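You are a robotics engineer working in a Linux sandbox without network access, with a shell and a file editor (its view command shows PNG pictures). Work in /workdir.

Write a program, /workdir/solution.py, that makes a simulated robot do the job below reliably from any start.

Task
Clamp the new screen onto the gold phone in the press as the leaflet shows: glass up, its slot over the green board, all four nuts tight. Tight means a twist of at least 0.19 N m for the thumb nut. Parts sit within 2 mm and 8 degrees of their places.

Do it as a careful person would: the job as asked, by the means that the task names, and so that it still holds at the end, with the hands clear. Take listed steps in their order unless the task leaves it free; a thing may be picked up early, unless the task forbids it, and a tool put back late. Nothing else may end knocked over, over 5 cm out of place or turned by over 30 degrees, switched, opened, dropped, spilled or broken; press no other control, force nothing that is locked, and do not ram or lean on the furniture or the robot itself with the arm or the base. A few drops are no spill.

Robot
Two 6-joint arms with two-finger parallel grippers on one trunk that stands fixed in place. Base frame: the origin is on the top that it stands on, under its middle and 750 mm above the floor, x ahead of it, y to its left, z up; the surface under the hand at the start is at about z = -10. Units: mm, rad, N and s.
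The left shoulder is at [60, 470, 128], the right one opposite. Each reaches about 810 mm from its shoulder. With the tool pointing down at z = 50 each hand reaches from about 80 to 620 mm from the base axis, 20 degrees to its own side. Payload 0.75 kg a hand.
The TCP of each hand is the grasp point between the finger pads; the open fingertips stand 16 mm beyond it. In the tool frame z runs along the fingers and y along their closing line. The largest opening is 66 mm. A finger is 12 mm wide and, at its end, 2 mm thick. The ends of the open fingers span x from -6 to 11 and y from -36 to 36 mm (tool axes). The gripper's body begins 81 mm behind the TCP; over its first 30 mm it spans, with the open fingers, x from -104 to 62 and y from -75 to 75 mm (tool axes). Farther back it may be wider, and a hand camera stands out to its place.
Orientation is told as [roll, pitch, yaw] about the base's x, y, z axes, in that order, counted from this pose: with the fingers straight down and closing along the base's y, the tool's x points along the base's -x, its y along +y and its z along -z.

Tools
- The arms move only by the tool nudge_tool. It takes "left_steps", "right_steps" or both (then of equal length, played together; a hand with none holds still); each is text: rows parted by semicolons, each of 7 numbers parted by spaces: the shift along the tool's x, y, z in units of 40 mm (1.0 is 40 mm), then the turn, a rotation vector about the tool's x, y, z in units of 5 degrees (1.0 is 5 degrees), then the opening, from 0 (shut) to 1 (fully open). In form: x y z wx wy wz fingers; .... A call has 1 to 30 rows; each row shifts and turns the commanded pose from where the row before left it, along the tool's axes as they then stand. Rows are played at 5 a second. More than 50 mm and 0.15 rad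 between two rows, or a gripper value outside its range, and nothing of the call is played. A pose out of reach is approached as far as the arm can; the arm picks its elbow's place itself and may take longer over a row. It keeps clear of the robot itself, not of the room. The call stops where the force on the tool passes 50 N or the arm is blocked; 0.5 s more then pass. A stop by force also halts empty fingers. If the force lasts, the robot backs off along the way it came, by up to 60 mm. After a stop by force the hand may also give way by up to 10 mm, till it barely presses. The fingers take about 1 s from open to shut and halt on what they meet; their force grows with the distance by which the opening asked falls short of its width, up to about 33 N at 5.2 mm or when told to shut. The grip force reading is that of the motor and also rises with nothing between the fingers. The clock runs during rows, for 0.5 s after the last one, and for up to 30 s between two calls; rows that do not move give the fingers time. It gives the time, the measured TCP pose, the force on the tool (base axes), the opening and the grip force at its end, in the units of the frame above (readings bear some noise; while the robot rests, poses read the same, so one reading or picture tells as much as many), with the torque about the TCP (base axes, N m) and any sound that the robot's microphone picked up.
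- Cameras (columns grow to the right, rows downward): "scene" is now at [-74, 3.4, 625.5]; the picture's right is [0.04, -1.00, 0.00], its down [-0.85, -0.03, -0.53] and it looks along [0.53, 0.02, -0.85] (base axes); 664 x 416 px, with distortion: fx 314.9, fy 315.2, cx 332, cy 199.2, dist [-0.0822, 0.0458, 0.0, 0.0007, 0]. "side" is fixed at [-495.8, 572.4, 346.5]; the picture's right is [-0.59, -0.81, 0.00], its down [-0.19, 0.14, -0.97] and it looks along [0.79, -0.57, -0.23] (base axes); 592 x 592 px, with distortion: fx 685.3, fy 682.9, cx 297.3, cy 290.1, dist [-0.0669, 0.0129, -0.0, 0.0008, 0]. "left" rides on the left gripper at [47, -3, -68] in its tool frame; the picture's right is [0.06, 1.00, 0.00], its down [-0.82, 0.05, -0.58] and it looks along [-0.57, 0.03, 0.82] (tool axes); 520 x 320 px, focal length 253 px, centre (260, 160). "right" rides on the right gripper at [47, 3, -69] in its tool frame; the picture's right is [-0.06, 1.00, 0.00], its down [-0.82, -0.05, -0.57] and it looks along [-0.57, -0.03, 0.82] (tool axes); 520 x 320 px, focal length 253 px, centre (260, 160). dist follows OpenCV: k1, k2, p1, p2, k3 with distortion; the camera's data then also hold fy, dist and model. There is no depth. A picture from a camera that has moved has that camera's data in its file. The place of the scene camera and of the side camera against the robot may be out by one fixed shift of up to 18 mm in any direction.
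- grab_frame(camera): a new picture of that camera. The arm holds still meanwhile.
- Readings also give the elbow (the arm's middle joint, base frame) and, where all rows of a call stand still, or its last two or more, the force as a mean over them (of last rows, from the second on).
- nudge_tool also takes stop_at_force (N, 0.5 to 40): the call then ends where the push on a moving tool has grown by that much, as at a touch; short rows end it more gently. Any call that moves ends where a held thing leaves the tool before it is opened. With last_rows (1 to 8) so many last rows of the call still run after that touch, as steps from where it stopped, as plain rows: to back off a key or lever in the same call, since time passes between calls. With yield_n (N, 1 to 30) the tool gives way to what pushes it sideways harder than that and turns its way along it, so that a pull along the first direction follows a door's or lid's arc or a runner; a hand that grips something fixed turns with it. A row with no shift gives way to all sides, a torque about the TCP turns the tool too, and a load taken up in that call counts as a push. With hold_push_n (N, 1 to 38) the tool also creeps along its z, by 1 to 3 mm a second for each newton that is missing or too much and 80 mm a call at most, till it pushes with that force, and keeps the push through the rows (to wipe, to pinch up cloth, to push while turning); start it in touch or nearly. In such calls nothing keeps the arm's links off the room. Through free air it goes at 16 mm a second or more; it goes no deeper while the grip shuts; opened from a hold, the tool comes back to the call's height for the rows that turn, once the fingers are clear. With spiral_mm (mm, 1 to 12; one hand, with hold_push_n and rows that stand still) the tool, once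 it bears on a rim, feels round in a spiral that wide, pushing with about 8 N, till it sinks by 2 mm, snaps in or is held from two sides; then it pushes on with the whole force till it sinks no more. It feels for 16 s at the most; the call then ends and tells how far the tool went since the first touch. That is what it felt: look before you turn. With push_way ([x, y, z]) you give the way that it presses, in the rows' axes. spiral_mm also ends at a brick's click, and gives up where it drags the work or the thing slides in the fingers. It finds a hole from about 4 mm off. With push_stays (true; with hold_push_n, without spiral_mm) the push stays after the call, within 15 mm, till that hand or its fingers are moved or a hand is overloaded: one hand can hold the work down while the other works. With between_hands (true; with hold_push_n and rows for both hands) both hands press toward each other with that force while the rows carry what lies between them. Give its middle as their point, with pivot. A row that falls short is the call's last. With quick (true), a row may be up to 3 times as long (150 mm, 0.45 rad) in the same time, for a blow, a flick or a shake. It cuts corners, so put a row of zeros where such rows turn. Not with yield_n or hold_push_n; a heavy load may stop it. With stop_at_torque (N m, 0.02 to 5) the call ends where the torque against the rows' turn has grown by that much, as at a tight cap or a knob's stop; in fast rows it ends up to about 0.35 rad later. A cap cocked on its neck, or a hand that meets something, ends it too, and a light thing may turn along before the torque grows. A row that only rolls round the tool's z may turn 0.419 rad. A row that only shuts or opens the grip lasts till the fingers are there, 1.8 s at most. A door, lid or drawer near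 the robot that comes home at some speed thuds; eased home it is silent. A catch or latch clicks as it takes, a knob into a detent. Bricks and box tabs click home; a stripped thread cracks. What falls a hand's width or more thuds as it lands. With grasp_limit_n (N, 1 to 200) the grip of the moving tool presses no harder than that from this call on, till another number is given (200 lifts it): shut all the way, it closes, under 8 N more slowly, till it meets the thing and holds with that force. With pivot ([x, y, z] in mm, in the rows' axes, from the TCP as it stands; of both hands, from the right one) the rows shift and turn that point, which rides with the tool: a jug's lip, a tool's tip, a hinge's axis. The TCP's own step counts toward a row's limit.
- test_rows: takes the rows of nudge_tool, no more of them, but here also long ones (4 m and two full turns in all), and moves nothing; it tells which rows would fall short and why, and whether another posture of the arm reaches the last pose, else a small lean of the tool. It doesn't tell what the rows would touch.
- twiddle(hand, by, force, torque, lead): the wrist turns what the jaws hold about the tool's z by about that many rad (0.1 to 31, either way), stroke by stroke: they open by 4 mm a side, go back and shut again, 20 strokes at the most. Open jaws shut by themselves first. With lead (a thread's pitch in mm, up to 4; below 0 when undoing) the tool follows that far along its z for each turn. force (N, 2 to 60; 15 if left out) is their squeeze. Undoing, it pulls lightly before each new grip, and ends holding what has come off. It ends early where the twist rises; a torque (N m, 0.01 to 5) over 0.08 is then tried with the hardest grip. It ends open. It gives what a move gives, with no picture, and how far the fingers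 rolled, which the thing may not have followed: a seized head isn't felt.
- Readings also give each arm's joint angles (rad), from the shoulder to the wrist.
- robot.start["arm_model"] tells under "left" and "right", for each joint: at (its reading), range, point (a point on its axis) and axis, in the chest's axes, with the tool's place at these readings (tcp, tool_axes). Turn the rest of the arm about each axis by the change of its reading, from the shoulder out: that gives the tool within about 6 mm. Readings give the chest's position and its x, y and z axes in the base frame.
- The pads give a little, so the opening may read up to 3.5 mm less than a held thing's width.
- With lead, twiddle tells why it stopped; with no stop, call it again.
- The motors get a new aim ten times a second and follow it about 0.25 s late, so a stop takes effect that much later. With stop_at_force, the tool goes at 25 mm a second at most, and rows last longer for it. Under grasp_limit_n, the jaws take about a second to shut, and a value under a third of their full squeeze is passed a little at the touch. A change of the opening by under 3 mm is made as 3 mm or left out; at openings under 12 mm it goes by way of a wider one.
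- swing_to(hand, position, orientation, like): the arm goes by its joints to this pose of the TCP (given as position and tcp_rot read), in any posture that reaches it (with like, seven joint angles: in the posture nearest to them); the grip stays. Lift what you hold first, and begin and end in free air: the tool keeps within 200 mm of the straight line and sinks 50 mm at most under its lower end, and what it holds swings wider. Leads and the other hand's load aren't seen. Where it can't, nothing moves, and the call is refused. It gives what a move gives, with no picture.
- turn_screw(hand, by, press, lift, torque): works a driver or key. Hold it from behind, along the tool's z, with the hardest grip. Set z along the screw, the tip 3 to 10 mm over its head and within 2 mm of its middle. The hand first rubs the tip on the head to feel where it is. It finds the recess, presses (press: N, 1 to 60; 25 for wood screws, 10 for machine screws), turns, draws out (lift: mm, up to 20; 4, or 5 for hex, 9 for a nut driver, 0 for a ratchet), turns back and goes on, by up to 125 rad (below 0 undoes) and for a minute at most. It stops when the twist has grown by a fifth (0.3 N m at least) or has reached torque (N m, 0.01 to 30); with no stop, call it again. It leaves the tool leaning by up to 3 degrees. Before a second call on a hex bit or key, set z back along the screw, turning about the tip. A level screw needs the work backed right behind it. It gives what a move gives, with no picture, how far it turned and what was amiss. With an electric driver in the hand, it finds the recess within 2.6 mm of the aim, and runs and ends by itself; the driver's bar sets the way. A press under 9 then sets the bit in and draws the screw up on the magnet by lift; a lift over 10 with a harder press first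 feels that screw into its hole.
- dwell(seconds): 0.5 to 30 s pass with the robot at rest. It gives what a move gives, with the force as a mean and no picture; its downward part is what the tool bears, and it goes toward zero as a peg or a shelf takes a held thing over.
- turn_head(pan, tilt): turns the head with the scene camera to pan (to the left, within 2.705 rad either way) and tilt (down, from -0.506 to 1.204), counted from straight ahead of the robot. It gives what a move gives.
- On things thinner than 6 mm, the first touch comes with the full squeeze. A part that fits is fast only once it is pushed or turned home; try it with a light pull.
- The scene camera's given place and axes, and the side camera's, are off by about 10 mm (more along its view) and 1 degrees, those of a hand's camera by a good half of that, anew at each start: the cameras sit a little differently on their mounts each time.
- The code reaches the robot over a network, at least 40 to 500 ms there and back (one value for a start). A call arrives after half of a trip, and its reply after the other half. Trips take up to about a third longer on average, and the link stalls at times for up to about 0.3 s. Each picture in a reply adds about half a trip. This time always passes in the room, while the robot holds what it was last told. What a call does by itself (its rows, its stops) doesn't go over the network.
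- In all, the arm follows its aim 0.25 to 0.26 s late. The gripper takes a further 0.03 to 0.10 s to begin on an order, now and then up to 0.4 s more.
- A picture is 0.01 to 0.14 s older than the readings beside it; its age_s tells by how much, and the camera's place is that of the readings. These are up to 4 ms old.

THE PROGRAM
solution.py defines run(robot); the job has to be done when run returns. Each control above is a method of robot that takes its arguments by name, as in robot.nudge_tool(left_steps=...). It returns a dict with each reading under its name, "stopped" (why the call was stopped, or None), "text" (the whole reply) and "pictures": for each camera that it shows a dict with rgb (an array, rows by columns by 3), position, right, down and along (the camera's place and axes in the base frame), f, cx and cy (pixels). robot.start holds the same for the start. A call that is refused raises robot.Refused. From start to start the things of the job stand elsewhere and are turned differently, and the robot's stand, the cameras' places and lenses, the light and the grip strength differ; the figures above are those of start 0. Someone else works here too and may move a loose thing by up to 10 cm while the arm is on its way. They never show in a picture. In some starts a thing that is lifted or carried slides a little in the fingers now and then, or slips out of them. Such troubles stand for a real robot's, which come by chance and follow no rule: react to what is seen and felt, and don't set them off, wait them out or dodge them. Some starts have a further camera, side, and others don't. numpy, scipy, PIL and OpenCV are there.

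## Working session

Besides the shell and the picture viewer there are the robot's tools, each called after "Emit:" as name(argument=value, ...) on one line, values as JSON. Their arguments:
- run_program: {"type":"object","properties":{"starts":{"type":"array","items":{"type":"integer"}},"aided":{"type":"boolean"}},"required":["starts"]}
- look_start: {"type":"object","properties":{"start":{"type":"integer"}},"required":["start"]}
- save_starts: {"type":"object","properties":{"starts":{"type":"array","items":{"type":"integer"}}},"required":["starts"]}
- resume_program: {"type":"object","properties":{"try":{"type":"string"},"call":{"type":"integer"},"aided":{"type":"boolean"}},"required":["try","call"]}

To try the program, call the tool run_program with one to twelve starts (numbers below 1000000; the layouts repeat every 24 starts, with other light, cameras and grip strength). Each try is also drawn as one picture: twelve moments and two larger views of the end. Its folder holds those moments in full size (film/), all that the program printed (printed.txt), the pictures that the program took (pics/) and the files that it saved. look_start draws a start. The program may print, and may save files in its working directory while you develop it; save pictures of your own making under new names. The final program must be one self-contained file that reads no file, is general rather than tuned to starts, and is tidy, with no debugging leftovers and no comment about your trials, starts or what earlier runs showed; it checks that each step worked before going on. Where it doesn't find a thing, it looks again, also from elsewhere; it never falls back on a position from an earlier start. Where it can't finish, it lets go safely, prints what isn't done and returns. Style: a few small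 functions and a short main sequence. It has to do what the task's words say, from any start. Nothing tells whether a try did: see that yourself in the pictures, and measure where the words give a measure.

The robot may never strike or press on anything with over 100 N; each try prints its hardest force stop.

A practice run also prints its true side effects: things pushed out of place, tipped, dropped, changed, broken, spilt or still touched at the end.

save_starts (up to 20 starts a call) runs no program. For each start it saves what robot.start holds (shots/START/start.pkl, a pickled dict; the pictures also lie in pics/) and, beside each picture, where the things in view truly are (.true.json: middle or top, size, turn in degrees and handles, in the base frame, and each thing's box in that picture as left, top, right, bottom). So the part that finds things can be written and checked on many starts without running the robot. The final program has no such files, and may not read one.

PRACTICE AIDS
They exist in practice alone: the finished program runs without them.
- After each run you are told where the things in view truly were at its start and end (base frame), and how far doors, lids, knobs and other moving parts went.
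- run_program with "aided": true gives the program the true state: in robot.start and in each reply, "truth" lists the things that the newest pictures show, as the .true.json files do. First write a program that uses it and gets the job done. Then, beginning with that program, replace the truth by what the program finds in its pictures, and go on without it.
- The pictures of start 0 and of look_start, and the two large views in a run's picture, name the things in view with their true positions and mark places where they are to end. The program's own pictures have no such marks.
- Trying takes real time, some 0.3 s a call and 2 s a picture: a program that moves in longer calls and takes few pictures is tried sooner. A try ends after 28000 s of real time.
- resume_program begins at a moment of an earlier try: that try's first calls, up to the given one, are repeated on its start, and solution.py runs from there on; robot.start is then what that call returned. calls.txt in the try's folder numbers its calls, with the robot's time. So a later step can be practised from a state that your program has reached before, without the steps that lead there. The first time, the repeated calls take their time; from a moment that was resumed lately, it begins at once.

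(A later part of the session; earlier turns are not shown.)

```bash
cd /workdir && wc -l src/*.py && ls
```

```text
  601 src/a_core.py
   66 src/b_find.py
   98 src/c_calib.py
  364 src/d_world.py
  124 src/e_plan.py
  271 src/f_act.py
  192 src/g_nuts.py
   82 src/h_job.py
 1798 total
aims.pkl
dev
ed.py
lint.py
mk
mont.py
old
p1.py
p10.py
p11.py
p12.py
p13.py
p14.py
p15.py
p16.py
p17.py
p18.py
p19.py
p2.py
p20.py
p3.py
p4.py
p5.py
p6.py
p7.py
p8.py
p9.py
pics
plot.py
rooms.pkl
runs
shots
slabs.pkl
solution.py
src
src_051
src_ctx10
src_ctx4
src_ctx6
src_ctx7
src_ctx8
src_ctx9
start0
t100.py
t101.py
t102.py
t103.py
t104.py
t105.py
t17.pkl
t17.py
t18.py
t19.py
t20.pkl
t20.py
t21.py
t22.py
t23.py
t24.py
t25.py
t26.py
t27.py
t28.py
t29.py
t30.py
t31.py
t32.py
t33.py
t34.py
t35.py
t36.py
t37.py
t38.py
t39.py
t40.py
t41.py
t42.py
t43.py
t44.py
t45.py
t46.py
t47.py
t48.py
t49.py
t50.py
t51.py
t52.py
t53.py
t54.py
t55.py
t56.py
t57.py
t58.py
t59.py
t60.py
t61.py
t62.py
t63.py
t64.py
t65.py
t66.py
t67.py
t68.py
t69.py
t70.py
t71.py
t72.py
t73.py
t74.py
t75.py
t76.py
t77.py
t80.py
t81.py
t82.py
t83.py
t84.py
t85.py
t86.py
t87.py
t88.py
t89.py
t90.py
t91.py
t92.py
t93.py
t94.py
t_load.py
tc.py
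tr.py
trace.txt
tt
tx.py
v
vc.py
vl.py
vm.py
vp.py
vz.py
x_aim.py
x_cal.py
x_cyc.py
x_dev.py
x_ej.py
x_hold.py
x_jos.py
x_off.py
x_rel.py
x_rep.py
x_scat.py
x_slab.py
x_step.py
x_tight.py
x_tr.py
x_tw.py
zoom.py
```

```bash
cd /workdir && cat src/a_core.py
```

```text
"""Clamp a new screen onto a phone in a screw press, in the order of the press's leaflet.

Lengths are in mm and angles in rad. Poses are 4 x 4 matrices. A part's frame lies at the middle of
its underside. A hand's frame lies between the fingertips, with z toward the wrist and x away from
the hand's camera. The kit's measures are nominal; their common scale is measured at each start.
"""
from collections import namedtuple
from contextlib import suppress
from copy import copy
from itertools import islice, product

import cv2
import numpy as np
from numpy import pi
from numpy.linalg import inv, norm
from scipy.linalg import block_diag
from scipy.optimize import least_squares
from scipy.spatial.transform import Rotation


class Trouble(Exception):
    """A step did not work out."""


# ---------------------------------------------------------------- poses

def pose(place=(0, 0, 0), turn=(0, 0, 0)):
    frame = np.eye(4)
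    frame[:3, :3] = cv2.Rodrigues(np.array(turn, float))[0]
    frame[:3, 3] = place
    return frame


def level(place, yaw=0.0):
    return pose(place, (0, 0, yaw))


def from_axes(place, axes):
    return pose(place, Rotation.from_matrix(np.transpose(axes)).as_rotvec())


def twist(frame):
    return np.r_[frame[:3, 3], Rotation.from_matrix(frame[:3, :3]).as_rotvec()]


def apply(frame, points):
    return np.asarray(points) @ frame[:3, :3].T + frame[:3, 3]


def raised(frame, height):
    return pose((0, 0, height)) @ frame


def at_height(frame, height):
    return raised(frame, height - frame[2, 3])


def sized(frame, scale):
    return pose(frame[:3, 3] * (scale - 1)) @ frame


def bearing(vector):
    return np.arctan2(vector[1], vector[0])


def wrapped(angle):
    return (angle + pi) % (2 * pi) - pi


def apart(a, b):
    return norm(a[:2, 3] - b[:2, 3])


def spread(*deviations):
    return np.diag(np.square(deviations))


# ---------------------------------------------------------------- shapes

# Colours weigh a picture's red, green, blue and shine.
DARK = np.array([-1, -1, -1, 0]) / 3
GOLD = np.array([0.5, 0.3, -0.8, 0])
BLUE = np.array([-0.5, -0.2, 0.7, 0])
RED = np.array([0.8, -0.7, -0.1, 0])
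GREEN = np.array([-0.6, 0.8, -0.2, 0])
YELLOW = np.array([0.26, 0.66, -0.68, 0])
SHINE = np.array([0, 0, 0, 0.7])

DECK = 14
HOLES = [(68.5, 0), (50, 36), (50, -36), (-50, 36), (-50, -36), (-68.5, 0)]
STUDS = [(31, 48), (-31, -48), (31, -48), (-31, 48)]
STUD_TOP = 72
SLABS = {"phone": (124, 59, 8), "screen": (123.5, 58.5, 2.4), "pad": (123, 58, 6),
         "plate": (123, 58, 10), "bar": (122, 18, 10), "tray": (120, 74, 14), "cradle": (102, 47, 11),
         "press": (180, 124, DECK)}
ROUNDS = {"peg": [(9, 5.8), (30, 5.8), (36, 3.6)], "washer": [(0, 9.55), (6, 9.55)],
          "nut": [(3.8, 13.3), (12.8, 13.3), (14, 11.5)]}
STACK = {"phone": 2, "screen": 10, "pad": 12.4, "plate": 18.4}
PIN = 2.8
TOPPLED = pose((-20, 0, 6), (0, pi / 2, 0))
SLOPE = pose(turn=(0, -pi / 3, 0))


def block(xs, ys, zs):
    return np.stack(np.meshgrid(xs, ys, zs), -1).reshape(-1, 3)


def ring(x, y, z, radius, count=24):
    turn = np.arange(count) * 2 * pi / count
    return np.c_[x + radius * np.cos(turn), y + radius * np.sin(turn), np.full(count, z)]


def oblong(length, width, z, radius=0.01, x=0.0):
    turn = (np.arange(4)[:, None] + np.linspace(0, 1, 5)).ravel() * pi / 2
    signs = np.repeat([(1, 1), (-1, 1), (-1, -1), (1, -1)], 5, axis=0)
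    corners = signs * (length / 2 - radius, width / 2 - radius) + (x, 0)
    return np.c_[corners + radius * np.c_[np.cos(turn), np.sin(turn)], np.full(20, z)]


def edges(line, colour, count, closed=True):
    """Rows of point, tangent and the colour that the line's left side has more of."""
    line = np.vstack([line, line[:1]]) if closed else np.array(line, float)
    steps = np.diff(line, axis=0)
    ends = np.cumsum(norm(steps, axis=1))
    along = (np.arange(count) + 0.5) / count * ends[-1]
    index = np.searchsorted(ends, along)
    tangents = steps[index] / norm(steps[index], axis=1, keepdims=True)
    points = line[index + 1] - tangents * (ends[index] - along)[:, None]
    return np.c_[points, tangents, np.tile(colour, (count, 1))]


def silhouette(points, eye):
    """The points that bound a convex body, anticlockwise as the eye sees them."""
    back = (eye - points.mean(0)) / norm(eye - points.mean(0))
    across = np.cross((0.1, 1, 0.2), back)
    rays = (points - eye) / ((eye - points) @ back)[:, None]
    plane = np.c_[rays @ across, rays @ np.cross(back, across)]
    return points[cv2.convexHull(np.float32(plane * 1000), returnPoints=False).ravel()]


def hidden(spots, points, eye):
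    """Which of these spots the eye sees within the bounds of a convex body, or close beside them."""
    rays = silhouette(points, eye) - eye
    outward = np.cross(rays, np.roll(rays, -1, axis=0))
    return ((spots - eye) @ outward.T < 2 * norm(outward, axis=1)).all(1)


def body(kind):
    if kind == "toppled peg":
        return apply(TOPPLED, np.vstack([body("peg"), ring(0, 0, 0, PIN)]))
    if kind == "leaflet":
        return apply(SLOPE, block((5, 220), (-216, 216), 0))
    if kind in ROUNDS:
        return np.vstack([ring(0, 0, z, radius) for z, radius in ROUNDS[kind]])
    length, width, height = SLABS[kind]
    return np.vstack([oblong(length, width, z, 8 if 50 < width < 60 else 1) for z in (0, height)])


def press_edges(eye):
    rim = edges(oblong(180, 124, DECK), BLUE, 120)
    rim[np.cross(eye - rim[:, :3], rim[:, 3:6])[:, 2] > 0, 6:] -= 0.7 * DARK
    found = [rim, edges(oblong(116, 52, DECK + 2), DARK, 60)]
    found += [edges(ring(x, y, DECK, 2.95), DARK, 10) for x, y in HOLES]
    for x, y in STUDS:
        side = np.cross((0, 0, 1), eye - (x, y, 0))
        side *= 4.05 / norm(side)
        low, high = np.array([x, y, DECK + 35]), np.array([x, y, DECK + 47])
        found += [edges([low + side, high + side], -DARK, 5, False),
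                  edges([high - side, low - side], -DARK, 5, False)]
    return found


def peg_edges(eye):
    pin = edges(silhouette(np.vstack([ring(0, 0, z, PIN) for z in (0.5, 9)]), eye), GOLD, 20)
    points = pin[:, :3]
    crossing = points + (eye - points) * (9 - points[:, 2:]) / np.maximum(eye[2] - points[:, 2:], 1e-6)
    return [edges(silhouette(body("peg"), eye), GOLD, 48),
            pin[(points[:, 2] < 8) & (norm(crossing[:, :2], axis=1) > 6.5)]]


def outline(kind, eye):
    """The edges of a thing that an eye in its frame sees."""
    if kind == "press":
        return np.vstack(press_edges(eye))
    if kind == "peg":
        return np.vstack(peg_edges(eye))
    if kind == "toppled peg":
        rows = outline("peg", apply(inv(TOPPLED), eye))
        return np.c_[apply(TOPPLED, rows[:, :3]), rows[:, 3:6] @ TOPPLED[:3, :3].T, [SHINE] * len(rows)]
    if kind == "leaflet":
        line = apply(SLOPE, [(150, 216, 0), (0, 216, 0), (0, -216, 0), (150, -216, 0)])
        return edges(line, BLUE - DARK, 70, False)
    if kind == "corner":
        return edges([(-450, 0, 0), (0, 0, 0), (0, 300, 0)], GOLD, 80, False)
    top = body(kind)[:, 2].max()
    face = body(kind)[body(kind)[:, 2] == top]
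    if kind == "washer":
        shaded = norm(eye) < 180  # under the hand, its face is no brighter than its side
        rim = (silhouette(body(kind), eye), YELLOW) if shaded else (ring(0, 0, top, 9.9), GOLD - DARK)
        found = [edges(*rim, 48), edges(ring(0, 0, top, 4.3), DARK, 16)]
    elif kind == "nut":
        found = [edges(silhouette(body(kind), eye), DARK + BLUE, 48), edges(ring(0, 0, top, 4.25), DARK, 12)]
    elif kind == "phone":
        found = [edges(oblong(118, 54, top, 6), 0.6 * DARK + BLUE, 60),
                 edges(oblong(67.5, 40.2, top, 1, -11.6), DARK, 32),
                 edges(oblong(22.7, 43.5, top, x=43.2), GREEN, 32)]
    elif kind == "screen":
        found = [edges(face, BLUE - DARK, 60), edges(oblong(92, 51.5, top), DARK, 60),
                 edges(oblong(2.6, 19, top, 1.2, 53.8), DARK, 14)]
    elif kind == "bar":
        found = [edges(silhouette(body(kind), eye), RED, 70)]
        found += [edges(ring(x, 0, top, 4.1), DARK, 12) for x in (-48, 48)]
    elif kind == "tray":
        found = [edges(face, -DARK, 50)]
        found += [edges(ring(x, y, top, 3.5), DARK, 6) for x in (-42, 0, 42) for y in (-21, 21)]
    elif kind == "pad":
        found = [edges(silhouette(body(kind), eye), BLUE, 90)]
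    else:
        found = [edges(face, BLUE - 0.4 * DARK, 90)]
    return np.vstack(found)


def finger_corners(width, side, up):
    """A finger's section, up from its tip: near outer, near inner, far inner and far outer corner."""
    near, far = -8.25 - 0.2 * up, 1.7 + 0.362 * up
    inner, outer = side * (width / 2 + 0.1 * up), side * (width / 2 + 1.65 + 0.436 * up)
    return np.array([(near, outer, up), (near, inner, up), (far, inner, up), (far, outer, up)])


def finger_edges(width):
    found = []
    for side in (1, -1):
        tip, root = finger_corners(width, side, 0), finger_corners(width, side, 36)
        for line, count in (([root[0], tip[0]], 24), (tip[1:3], 10), ([tip[2], root[2]], 24)):
            found.append(edges(line[::side], DARK, count, False))
    return np.vstack(found)


# ---------------------------------------------------------------- pictures

EDGE_BIAS = 0.25


class View:
    """A picture with the pose of its camera. Its shine is what is golder or brighter than the ground around."""

    def __init__(self, picture, camera, fingers=()):
        rgb = cv2.GaussianBlur(np.float32(picture["rgb"]), (0, 0), 0.7)
        self.camera = camera
        self.focal = np.array([picture["f"], picture.get("fy", picture["f"])])
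        self.centre = np.array([picture["cx"], picture["cy"]]) - 0.5
        self.lens = picture.get("dist", (0, 0))
        self.free = np.pad(np.ones_like(rgb[4:, 4:, 0]), 2)
        self.free = self.without(fingers).free
        ground = np.uint8(np.where(self.free[..., None], rgb, np.median(rgb[self.free > 0], axis=0)))
        ground = cv2.medianBlur(ground, min(int(50 * self.focal[0] / abs(self.eye[2])), 150) | 1)
        excess = np.log((rgb + 12) / (ground + 12.0))
        shine = np.tanh(2.5 * np.maximum(excess @ np.c_[GOLD, -DARK][:3], 0).sum(-1))
        shine = cv2.morphologyEx(shine, cv2.MORPH_CLOSE, np.ones((3, 3)))
        self.image = np.float32(np.dstack([rgb + 12, 100 * np.exp(shine)]))
        self.log = np.log(self.image)

    @property
    def eye(self):
        return self.camera[:3, 3]

    def pixels(self, points):
        local = apply(inv(self.camera), points)
        flat = local[..., :2] / np.maximum(local[..., 2:], 1)
        square = np.minimum((flat ** 2).sum(-1, keepdims=True), 2)
        return flat * (1 + self.lens[0] * square + self.lens[1] * square ** 2) * self.focal + self.centre

    @staticmethod
    def read(image, pixels):
        """The image's values at these pixels; zero outside it."""
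        spots = np.float32(pixels).reshape(-1, 2)
        padded = np.resize(spots, (len(spots) // 512 + 1, 512, 2))
        values = cv2.remap(image, padded, None, cv2.INTER_LINEAR).reshape(-1, *image.shape[2:])
        return values[:len(spots)].reshape(pixels.shape[:-1] + image.shape[2:])

    def without(self, bodies):
        """This view, with what lies behind these convex bodies left out of all fits."""
        view = copy(self)
        view.free = self.free.copy()
        for points in bodies:
            hull = cv2.convexHull(np.int32(np.clip(self.pixels(points), -9999, 9999)))
            cv2.fillConvexPoly(view.free, hull, 0)
            cv2.polylines(view.free, [hull], True, 0, 7)
        return view

    def edge_gaps(self, spots, normals, colours, reach):
        """How far along each normal an edge lies, which spots are in view and which have an edge."""
        steps = np.arange(-reach - 1, reach + 1.1, 0.5)
        strip = self.read(self.image, spots[:, None] + steps[:, None] * normals[:, None])
        slope = (strip[:, :-2] - strip[:, 2:]) / (strip.mean(1, keepdims=True) + 1)
        strength, steps = np.einsum("nsc,nc->ns", slope, colours), steps[1:-1]
        low, mid, high = strength[:, :-2], strength[:, 1:-1], strength[:, 2:]
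        peaks = mid * (mid >= low) * (mid >= high) * np.exp(-0.5 * (steps[1:-1] / reach) ** 2)
        best = np.arange(len(spots)), peaks.argmax(1)
        shift = (low - high)[best] / np.minimum((low - 2 * mid + high)[best], -1e-9) / 4
        gaps = steps[1:-1][best[1]] + np.clip(shift, -0.5, 0.5)
        seen = self.read(self.free, spots) > 0.99
        return gaps, seen, seen & (peaks[best] > 0.02)

    def fit(self, shape, guess, doubt, slop, about=None):
        """The pose near the guess at which a shape's edges meet the picture's.

        doubt is the guess's covariance as a twist in its own frame, or in the frame `about`; slop is
        how far its edges may lie from their places. Also gives the share of the edges in view that
        are met, and the doubt that is left.
        """
        about = guess if about is None else about
        inside, prior, state = inv(about) @ guess, block_diag(inv(doubt), EDGE_BIAS ** -2), np.zeros(7)
        widest = max(slop * self.focal[0] / norm(self.eye - guess[:3, 3]), 2.5)

        def placed(x):
            return about @ pose(x[:3], x[3:6]) @ inside

        for reach in [*np.geomspace(widest, 2, 2 + int(2.5 * np.log(widest / 2))), 2]:
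            rows = shape(apply(inv(placed(state)), self.eye))
            spots = self.pixels(apply(placed(state), rows[:, :3]))
            along = self.pixels(apply(placed(state), rows[:, :3] + 0.1 * rows[:, 3:6])) - spots
            normals = along[:, ::-1] * (-1, 1) / (norm(along, axis=1, keepdims=True) + 1e-9)
            gaps, seen, found = self.edge_gaps(spots + state[6] * normals, normals, rows[:, 6:], reach)
            moved = [self.pixels(apply(placed(state + step), rows[:, :3])) for step in np.eye(7)[:6] * 1e-4]
            slopes = np.c_[((moved - spots) * normals).sum(-1).T * 1e4, np.ones(len(rows))]
            step = np.zeros(7)
            for _ in range(8):
                weights = found / (1 + ((gaps - slopes @ step) * 4 / reach) ** 2)
                weights *= 4 * min(1, 30 / (weights.sum() + 1))
                left = inv(slopes.T * weights @ slopes + prior)
                step = left @ (slopes.T * weights @ gaps - prior @ state)
            state += step
        met = found & (abs(gaps - slopes @ step) < 0.9)
        return placed(state), met.sum() / max(seen.sum(), 10, 0.1 * len(rows)), left[:6, :6]

    def match(self, shape, eye, places, yaws, gap):
        """Scores a shape, seen from this eye, at many level poses by the contrast across its edges."""
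        rows = shape(eye)
        inward = np.cross(eye - rows[:, :3], rows[:, 3:6])
        inward *= gap / norm(inward, axis=1, keepdims=True)
        pairs = np.array([rows[:, :3] + inward, rows[:, :3] - inward])
        scores, chosen = np.zeros(len(places)), np.arange(len(places))
        for stride in (5, 1):
            x, y, z = np.moveaxis(pairs[:, ::stride], -1, 0)
            for part in np.array_split(chosen, len(chosen) // 4000 + 1):
                cos, sin = np.cos(yaws[part, None, None]), np.sin(yaws[part, None, None])
                turned = np.stack([cos * x - sin * y, sin * x + cos * y, z + 0 * cos], -1)
                spots = self.pixels(turned + places[part, None, None])
                values, seen = self.read(self.log, spots), self.read(self.free, spots).min(1) > 0.99
                contrast = np.tanh(((values[:, 0] - values[:, 1]) * rows[::stride, 6:]).sum(-1) / 0.2)
                scores[part] = (contrast * seen).sum(1) / np.maximum(seen.sum(1), 0.7 * x.shape[1])
            chosen = np.argsort(-scores)[:1500] if stride > 1 else chosen[np.argsort(-scores[chosen])]
        return [(level(places[index], yaws[index]), scores[index]) for index in chosen]


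# ---------------------------------------------------------------- arms

TIPS = pose((0, 0, 16), (0, pi, 0))
FULL_OPENING = 66
WRIST = (0, 0, 216)
PADS = np.array([-2.5, 0, 0])
SPAN = 599
GRIPPER = np.vstack([block((-62, -46, -31), (-21, -7, 7, 21), (68, 97)),
                     block((-32, 0, 32), np.linspace(-75, 75, 11), (97, 130)),
                     block((55, 80, 104), (-30, 0, 30), (108, 150))]
                    + [ring(0, 0, z, 48, 10) for z in (170, 220, 260)])


def finger_bodies(width):
    for side in (1, -1):
        corners = [finger_corners(width, side, up) for up in (0, 45)]
        yield np.vstack(corners + [corners[1] + (-8, 0, 5)])
        yield block((-22, 16), side * (width / 2 + np.array([8, 34])), (56, 85))


def camera_of(picture):
    return from_axes(picture["position"], [picture[axis] for axis in ("right", "down", "along")])


class Arm:
    """An arm with the errors of its joints' zeros and of its camera's mount taken out."""

    def __init__(self, robot, name):
        model, used = robot.start["arm_model"][name], [0, 1, 3, 4, 5, 6]
        chest = np.array(robot.start["chest position"])
        self.robot, self.name, self.side = robot, name, 1 if name == "left" else -1
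        self.zero, self.axes = np.array(model["at"])[used], np.array(model["axis"])[used]
        self.axes /= norm(self.axes, axis=1, keepdims=True)
        self.pivots = np.array(model["point"])[used] + chest
        self.home = from_axes(model["tcp"] + chest, model["tool_axes"]) @ TIPS
        self.limits = np.array(model["range"])[used]
        self.offsets, self.lead, self.opening = np.zeros(6), np.zeros(6), FULL_OPENING
        self.note(robot.start)
        self.mount = inv(self.hand) @ camera_of(robot.start["pictures"][name])
        self.told_mount, self.snaps = self.mount, 1

    def forward(self, joints):
        """The hand's pose at these joint angles, and its Jacobian."""
        frame, axes, pivots = np.eye(4), [], []
        for axis, pivot, angle in zip(self.axes, self.pivots, joints - self.zero):
            axes.append(frame[:3, :3] @ axis)
            pivots.append(apply(frame, pivot))
            frame = frame @ pose(pivot, axis * angle) @ pose(-pivot)
        frame = frame @ self.home
        return frame, np.c_[np.cross(axes, frame[:3, 3] - pivots), axes].T

    def solve(self, target, joints):
        for _ in range(60):
            frame, jacobian = self.forward(joints)
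            step = np.linalg.solve(jacobian, np.r_[(target - frame)[:3, 3], twist(target @ inv(frame))[3:]])
            joints = joints + step / max(1, abs(step).max() / 0.3)
            if abs(step).max() < 1e-5:
                return joints
        raise Trouble("a pose is out of the %s arm's reach" % self.name)

    def note(self, reply):
        place, angles = reply[self.name + "_position"], reply[self.name + "_tcp_rot"]
        tool = pose(place, Rotation.from_euler("xyz", angles).as_rotvec()) @ pose(turn=(0, pi, 0))
        self.joints = self.solve(tool @ TIPS, np.delete(reply[self.name + "_joint angles"], 2))
        self.width, self.stopped = reply[self.name + "_width"], reply.get("stopped")
        self.support, self.held_off = reply[self.name + "_wrist_force"][2], "robot's body" in reply.get("text", "")
        *self.tipping, self.torque = reply[self.name + "_wrist_torque"]

    @property
    def hand(self):
        return self.forward(self.joints + self.offsets)[0]

    @property
    def roll(self):
        return self.side * self.joints[5]

    def outward(self, frame):
        """The way from the shoulder to the wrist with the hand at this pose."""
        return apply(frame, WRIST) - self.pivots[1]

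    def within_reach(self, frame):
        """This pose, drawn in as far as the arm needs, or pushed out till the elbow is clear of the wall."""
        way, radii = self.outward(frame), np.arange(160, 400, 5)
        heading = way[:2] / norm(way[:2])
        lean = np.arctan2(way[2], radii) + np.arccos(np.minimum(np.hypot(way[2], radii) / SPAN, 1)) + 0.28
        nearest = radii[np.argmax(50 * abs(heading[0]) - 320 * np.cos(lean) * heading[1] < 125)]
        radius = np.clip(norm(way[:2]), nearest, np.sqrt(max(SPAN ** 2 - way[2] ** 2, 0)))
        return pose((*heading * radius - way[:2], 0)) @ frame

    def posture(self, frame):
        """The motor angles that put the hand at this pose."""
        joints = self.solve(frame, np.array([bearing(self.outward(frame)), 0.4, 1.4, 0, 1.4, 0]))
        if wrapped(joints[4]) < 0:
            joints = self.solve(frame, joints * (1, 1, 1, 1, -1, 1) + (0, 0, 0, pi, 0, pi))
        return wrapped(joints - self.offsets)

    def reaches(self, frame):
        """Whether the arm can hold this pose clear of its joints' limits and of a straight wrist."""
        if apart(self.within_reach(frame), frame) > 2:
            return False
        try:
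            joints = self.posture(frame)
        except Trouble:
            return False
        inside = (self.limits[:, 0] + 0.07 < joints) & (joints < self.limits[:, 1] - 0.07)
        return inside.all() and joints[2] > 0.3 and abs(joints[3]) < 1.7 and joints[4] > 0.4

    def allowed(self, over, frame, margin):
        """Whether the robot lets the arm come down to a pose near its body, and stray this far from it."""
        strays = [self.within_reach(pose(place) @ frame) for place in ring(0, 0, -2 - margin / 2, margin, 4)]
        with suppress(Trouble):
            path = [*np.linspace(self.joints + self.lead, self.posture(over), 6), *map(self.posture, strays)]
            reply = self.robot.test_rows(**self.steps((*self.row(a, b), 1) for a, b in zip(path, path[1:])))
            short_rows, _, reason = reply["text"].partition("(")
            return "robot's body" not in reason or set(short_rows).isdisjoint("56789")
        return False

    def sight_line(self, frame):
        """Points on the way from the camera to the fingertips, with the hand at this pose."""
        return apply(frame, np.linspace(self.mount[:3, 3], PADS - (0, 0, 8), 25)[:18])

    def viewpoint(self, point, height, back, swing=0.0):
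        """A pose that shows a point between the fingers, from about this far above and back from it."""
        place = apply(level(point, bearing(point - self.pivots[1]) + swing), (-back, 0, height))
        for _ in range(4):
            way = point - place
            pitch = 0.4 - np.arctan2(norm(way[:2]), height)
            frame = self.within_reach(level(place, bearing(way)) @ pose(turn=(0, pitch, 0)))
            place = frame[:3, 3]
        return frame

    def slack(self):
        """How far each joint's command has to lead it before friction lets it move."""
        stretch = (norm(self.outward(self.hand)[:2]) / 575) ** 2
        return np.array([3.5, 6 + 9 * stretch, 5 + 4 * stretch, 1.5, 1.5, 4]) / 1000

    def route(self, joints, target, pace):
        """Motor angles along a straight line; the wrist rolls the way that stays within its range."""
        start, goal = self.forward(joints + self.offsets)[0], self.posture(target)
        roll = goal[5] - joints[5]
        end = self.forward(np.r_[goal[:5], joints[5]] + self.offsets)[0]
        shift, turn = (end - start)[:3, 3], twist(inv(start) @ end)[3:]
        count = int(np.ceil(1.25 * max(norm(shift) / pace, (norm(turn) + abs(roll)) / 0.125) + 1e-9))
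        path, joints = [], joints + self.offsets
        for share in np.arange(1, count + 1) / count:
            share -= np.sin(2 * pi * share) / (8 * pi)
            joints = self.solve(pose(shift * share) @ start @ pose(turn=turn * share), joints)
            path.append(joints - self.offsets + np.eye(6)[5] * roll * share)
        return path

    def row(self, start, end):
        """The step between two sets of motor angles, in nudge_tool's units."""
        tools = [self.forward(joints)[0] @ inv(TIPS) for joints in (start, end)]
        return twist(inv(tools[0]) @ tools[1]) / np.repeat([40, np.radians(5)], 3)

    def steps(self, rows):
        return {self.name + "_steps": "; ".join(" ".join("%.5f" % value for value in row) for row in rows)}

    def send(self, rows, aim, options):
        self.note(self.robot.nudge_tool(**self.steps(rows), **options))
        self.lead = np.zeros(6) if self.stopped else aim - self.joints

    def play(self, aims, **options):
        """Leads the joints' commands through these angles, from the present command on."""
        path = [self.joints + self.lead]
        for aim in aims:
            shift, turn = norm(self.row(path[-1], aim).reshape(2, 3), axis=1)
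            path += list(np.linspace(path[-1], aim, 2 + int(max(shift / 1.2, turn / 1.65)))[1:])
        for start in range(0, len(path) - 1, 30):
            part = path[start:start + 31]
            rows = [(*self.row(a, b), self.opening / FULL_OPENING) for a, b in zip(part, part[1:])]
            self.send(rows, part[-1], options)
            if self.stopped:
                break

    def push(self, *targets, pace=35, **options):
        """Moves along straight lines, on which the hand may meet something."""
        slack, path, lead, aims = self.slack(), [self.joints], self.lead, []
        for target in targets:
            path += self.route(path[-1], target, pace)
            path += path[-1:] * 2
        for start, end in zip(path, path[1:]):
            lead = np.clip(lead + 8 * (end - start), -slack, slack)
            aims += [end + lead] if aims else [start + lead, end + lead]
        self.play(aims + aims[-1:], **options)
        return lead

    def move(self, *targets, pace=35):
        """Moves through free air, where nothing but friction keeps the joints from their commands."""
        self.lead = self.push(*targets, pace=pace)
        if self.stopped:
            raise Trouble("the %s arm was stopped: %s" % (self.name, self.stopped))

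    def travel(self, target, height):
        """Goes to a pose, crossing the table no lower than this height."""
        low = [frame for frame in (self.hand, target) if frame[2, 3] < height - 5]
        self.move(*(self.within_reach(at_height(frame, height)) for frame in low), target)

    def trim(self, point, shift):
        """Shifts a point of the hand's frame sideways, by the wrist alone."""
        frame, jacobian = self.forward(self.joints + self.offsets)
        lever = frame[:3, :3] @ point
        slopes = (jacobian[:3] + np.cross(jacobian[3:].T, lever).T)[:2, 3:5]
        lead = self.lead
        self.play([self.joints + lead + np.r_[0, 0, 0, np.linalg.solve(slopes, shift), 0]] * 3)
        self.lead = lead
        self.snap()

    def swivel(self, point, angle):
        """Turns the hand clockwise about a point of its frame."""
        aim = self.joints + self.lead
        self.play([self.solve(self.forward(aim)[0] @ level(point, -angle) @ pose(-point), aim)])

    def ease(self):
        """Takes the push out of the joints' commands."""
        self.play([self.joints])

    def bear(self, force, **options):
        """Pushes down; a little backward too, or else slanting fingers would slide ahead."""
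        way = inv(self.hand @ inv(TIPS))[:3, :3] @ (*self.hand[:2, 2] / 2, -1)
        self.play([self.joints + self.lead] * 8, hold_push_n=force, push_way=(way / norm(way)).tolist(), **options)

    def grip(self, opening, **options):
        self.opening = min(opening, FULL_OPENING)
        self.play([self.joints + self.lead] * 2, **options)

    def turn(self, angle):
        """Rolls the wrist clockwise."""
        count = int(abs(angle) / 0.415) + 1
        row = (0, 0, 0, 0, 0, np.degrees(angle / count) / 5, self.opening / FULL_OPENING)
        self.send([row] * count, self.joints + self.lead - np.eye(6)[5] * self.side * angle, {})

    def snap(self):
        """A picture from the hand; its camera's place also gives the finest reading of the joints."""
        picture = self.robot.grab_frame(camera=self.name)["pictures"][self.name]
        self.snaps += 1
        drift = twist(inv(self.forward(self.joints)[0] @ self.told_mount) @ camera_of(picture)) / self.snaps
        self.told_mount = self.told_mount @ pose(drift[:3], drift[3:])
        self.joints = self.solve(camera_of(picture) @ inv(self.told_mount), self.joints)
        return picture

    def look(self):
        picture = self.snap()
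        fingers = [apply(self.hand, points) for points in finger_bodies(self.width)]
        return View(picture, self.hand @ self.mount, fingers)
```

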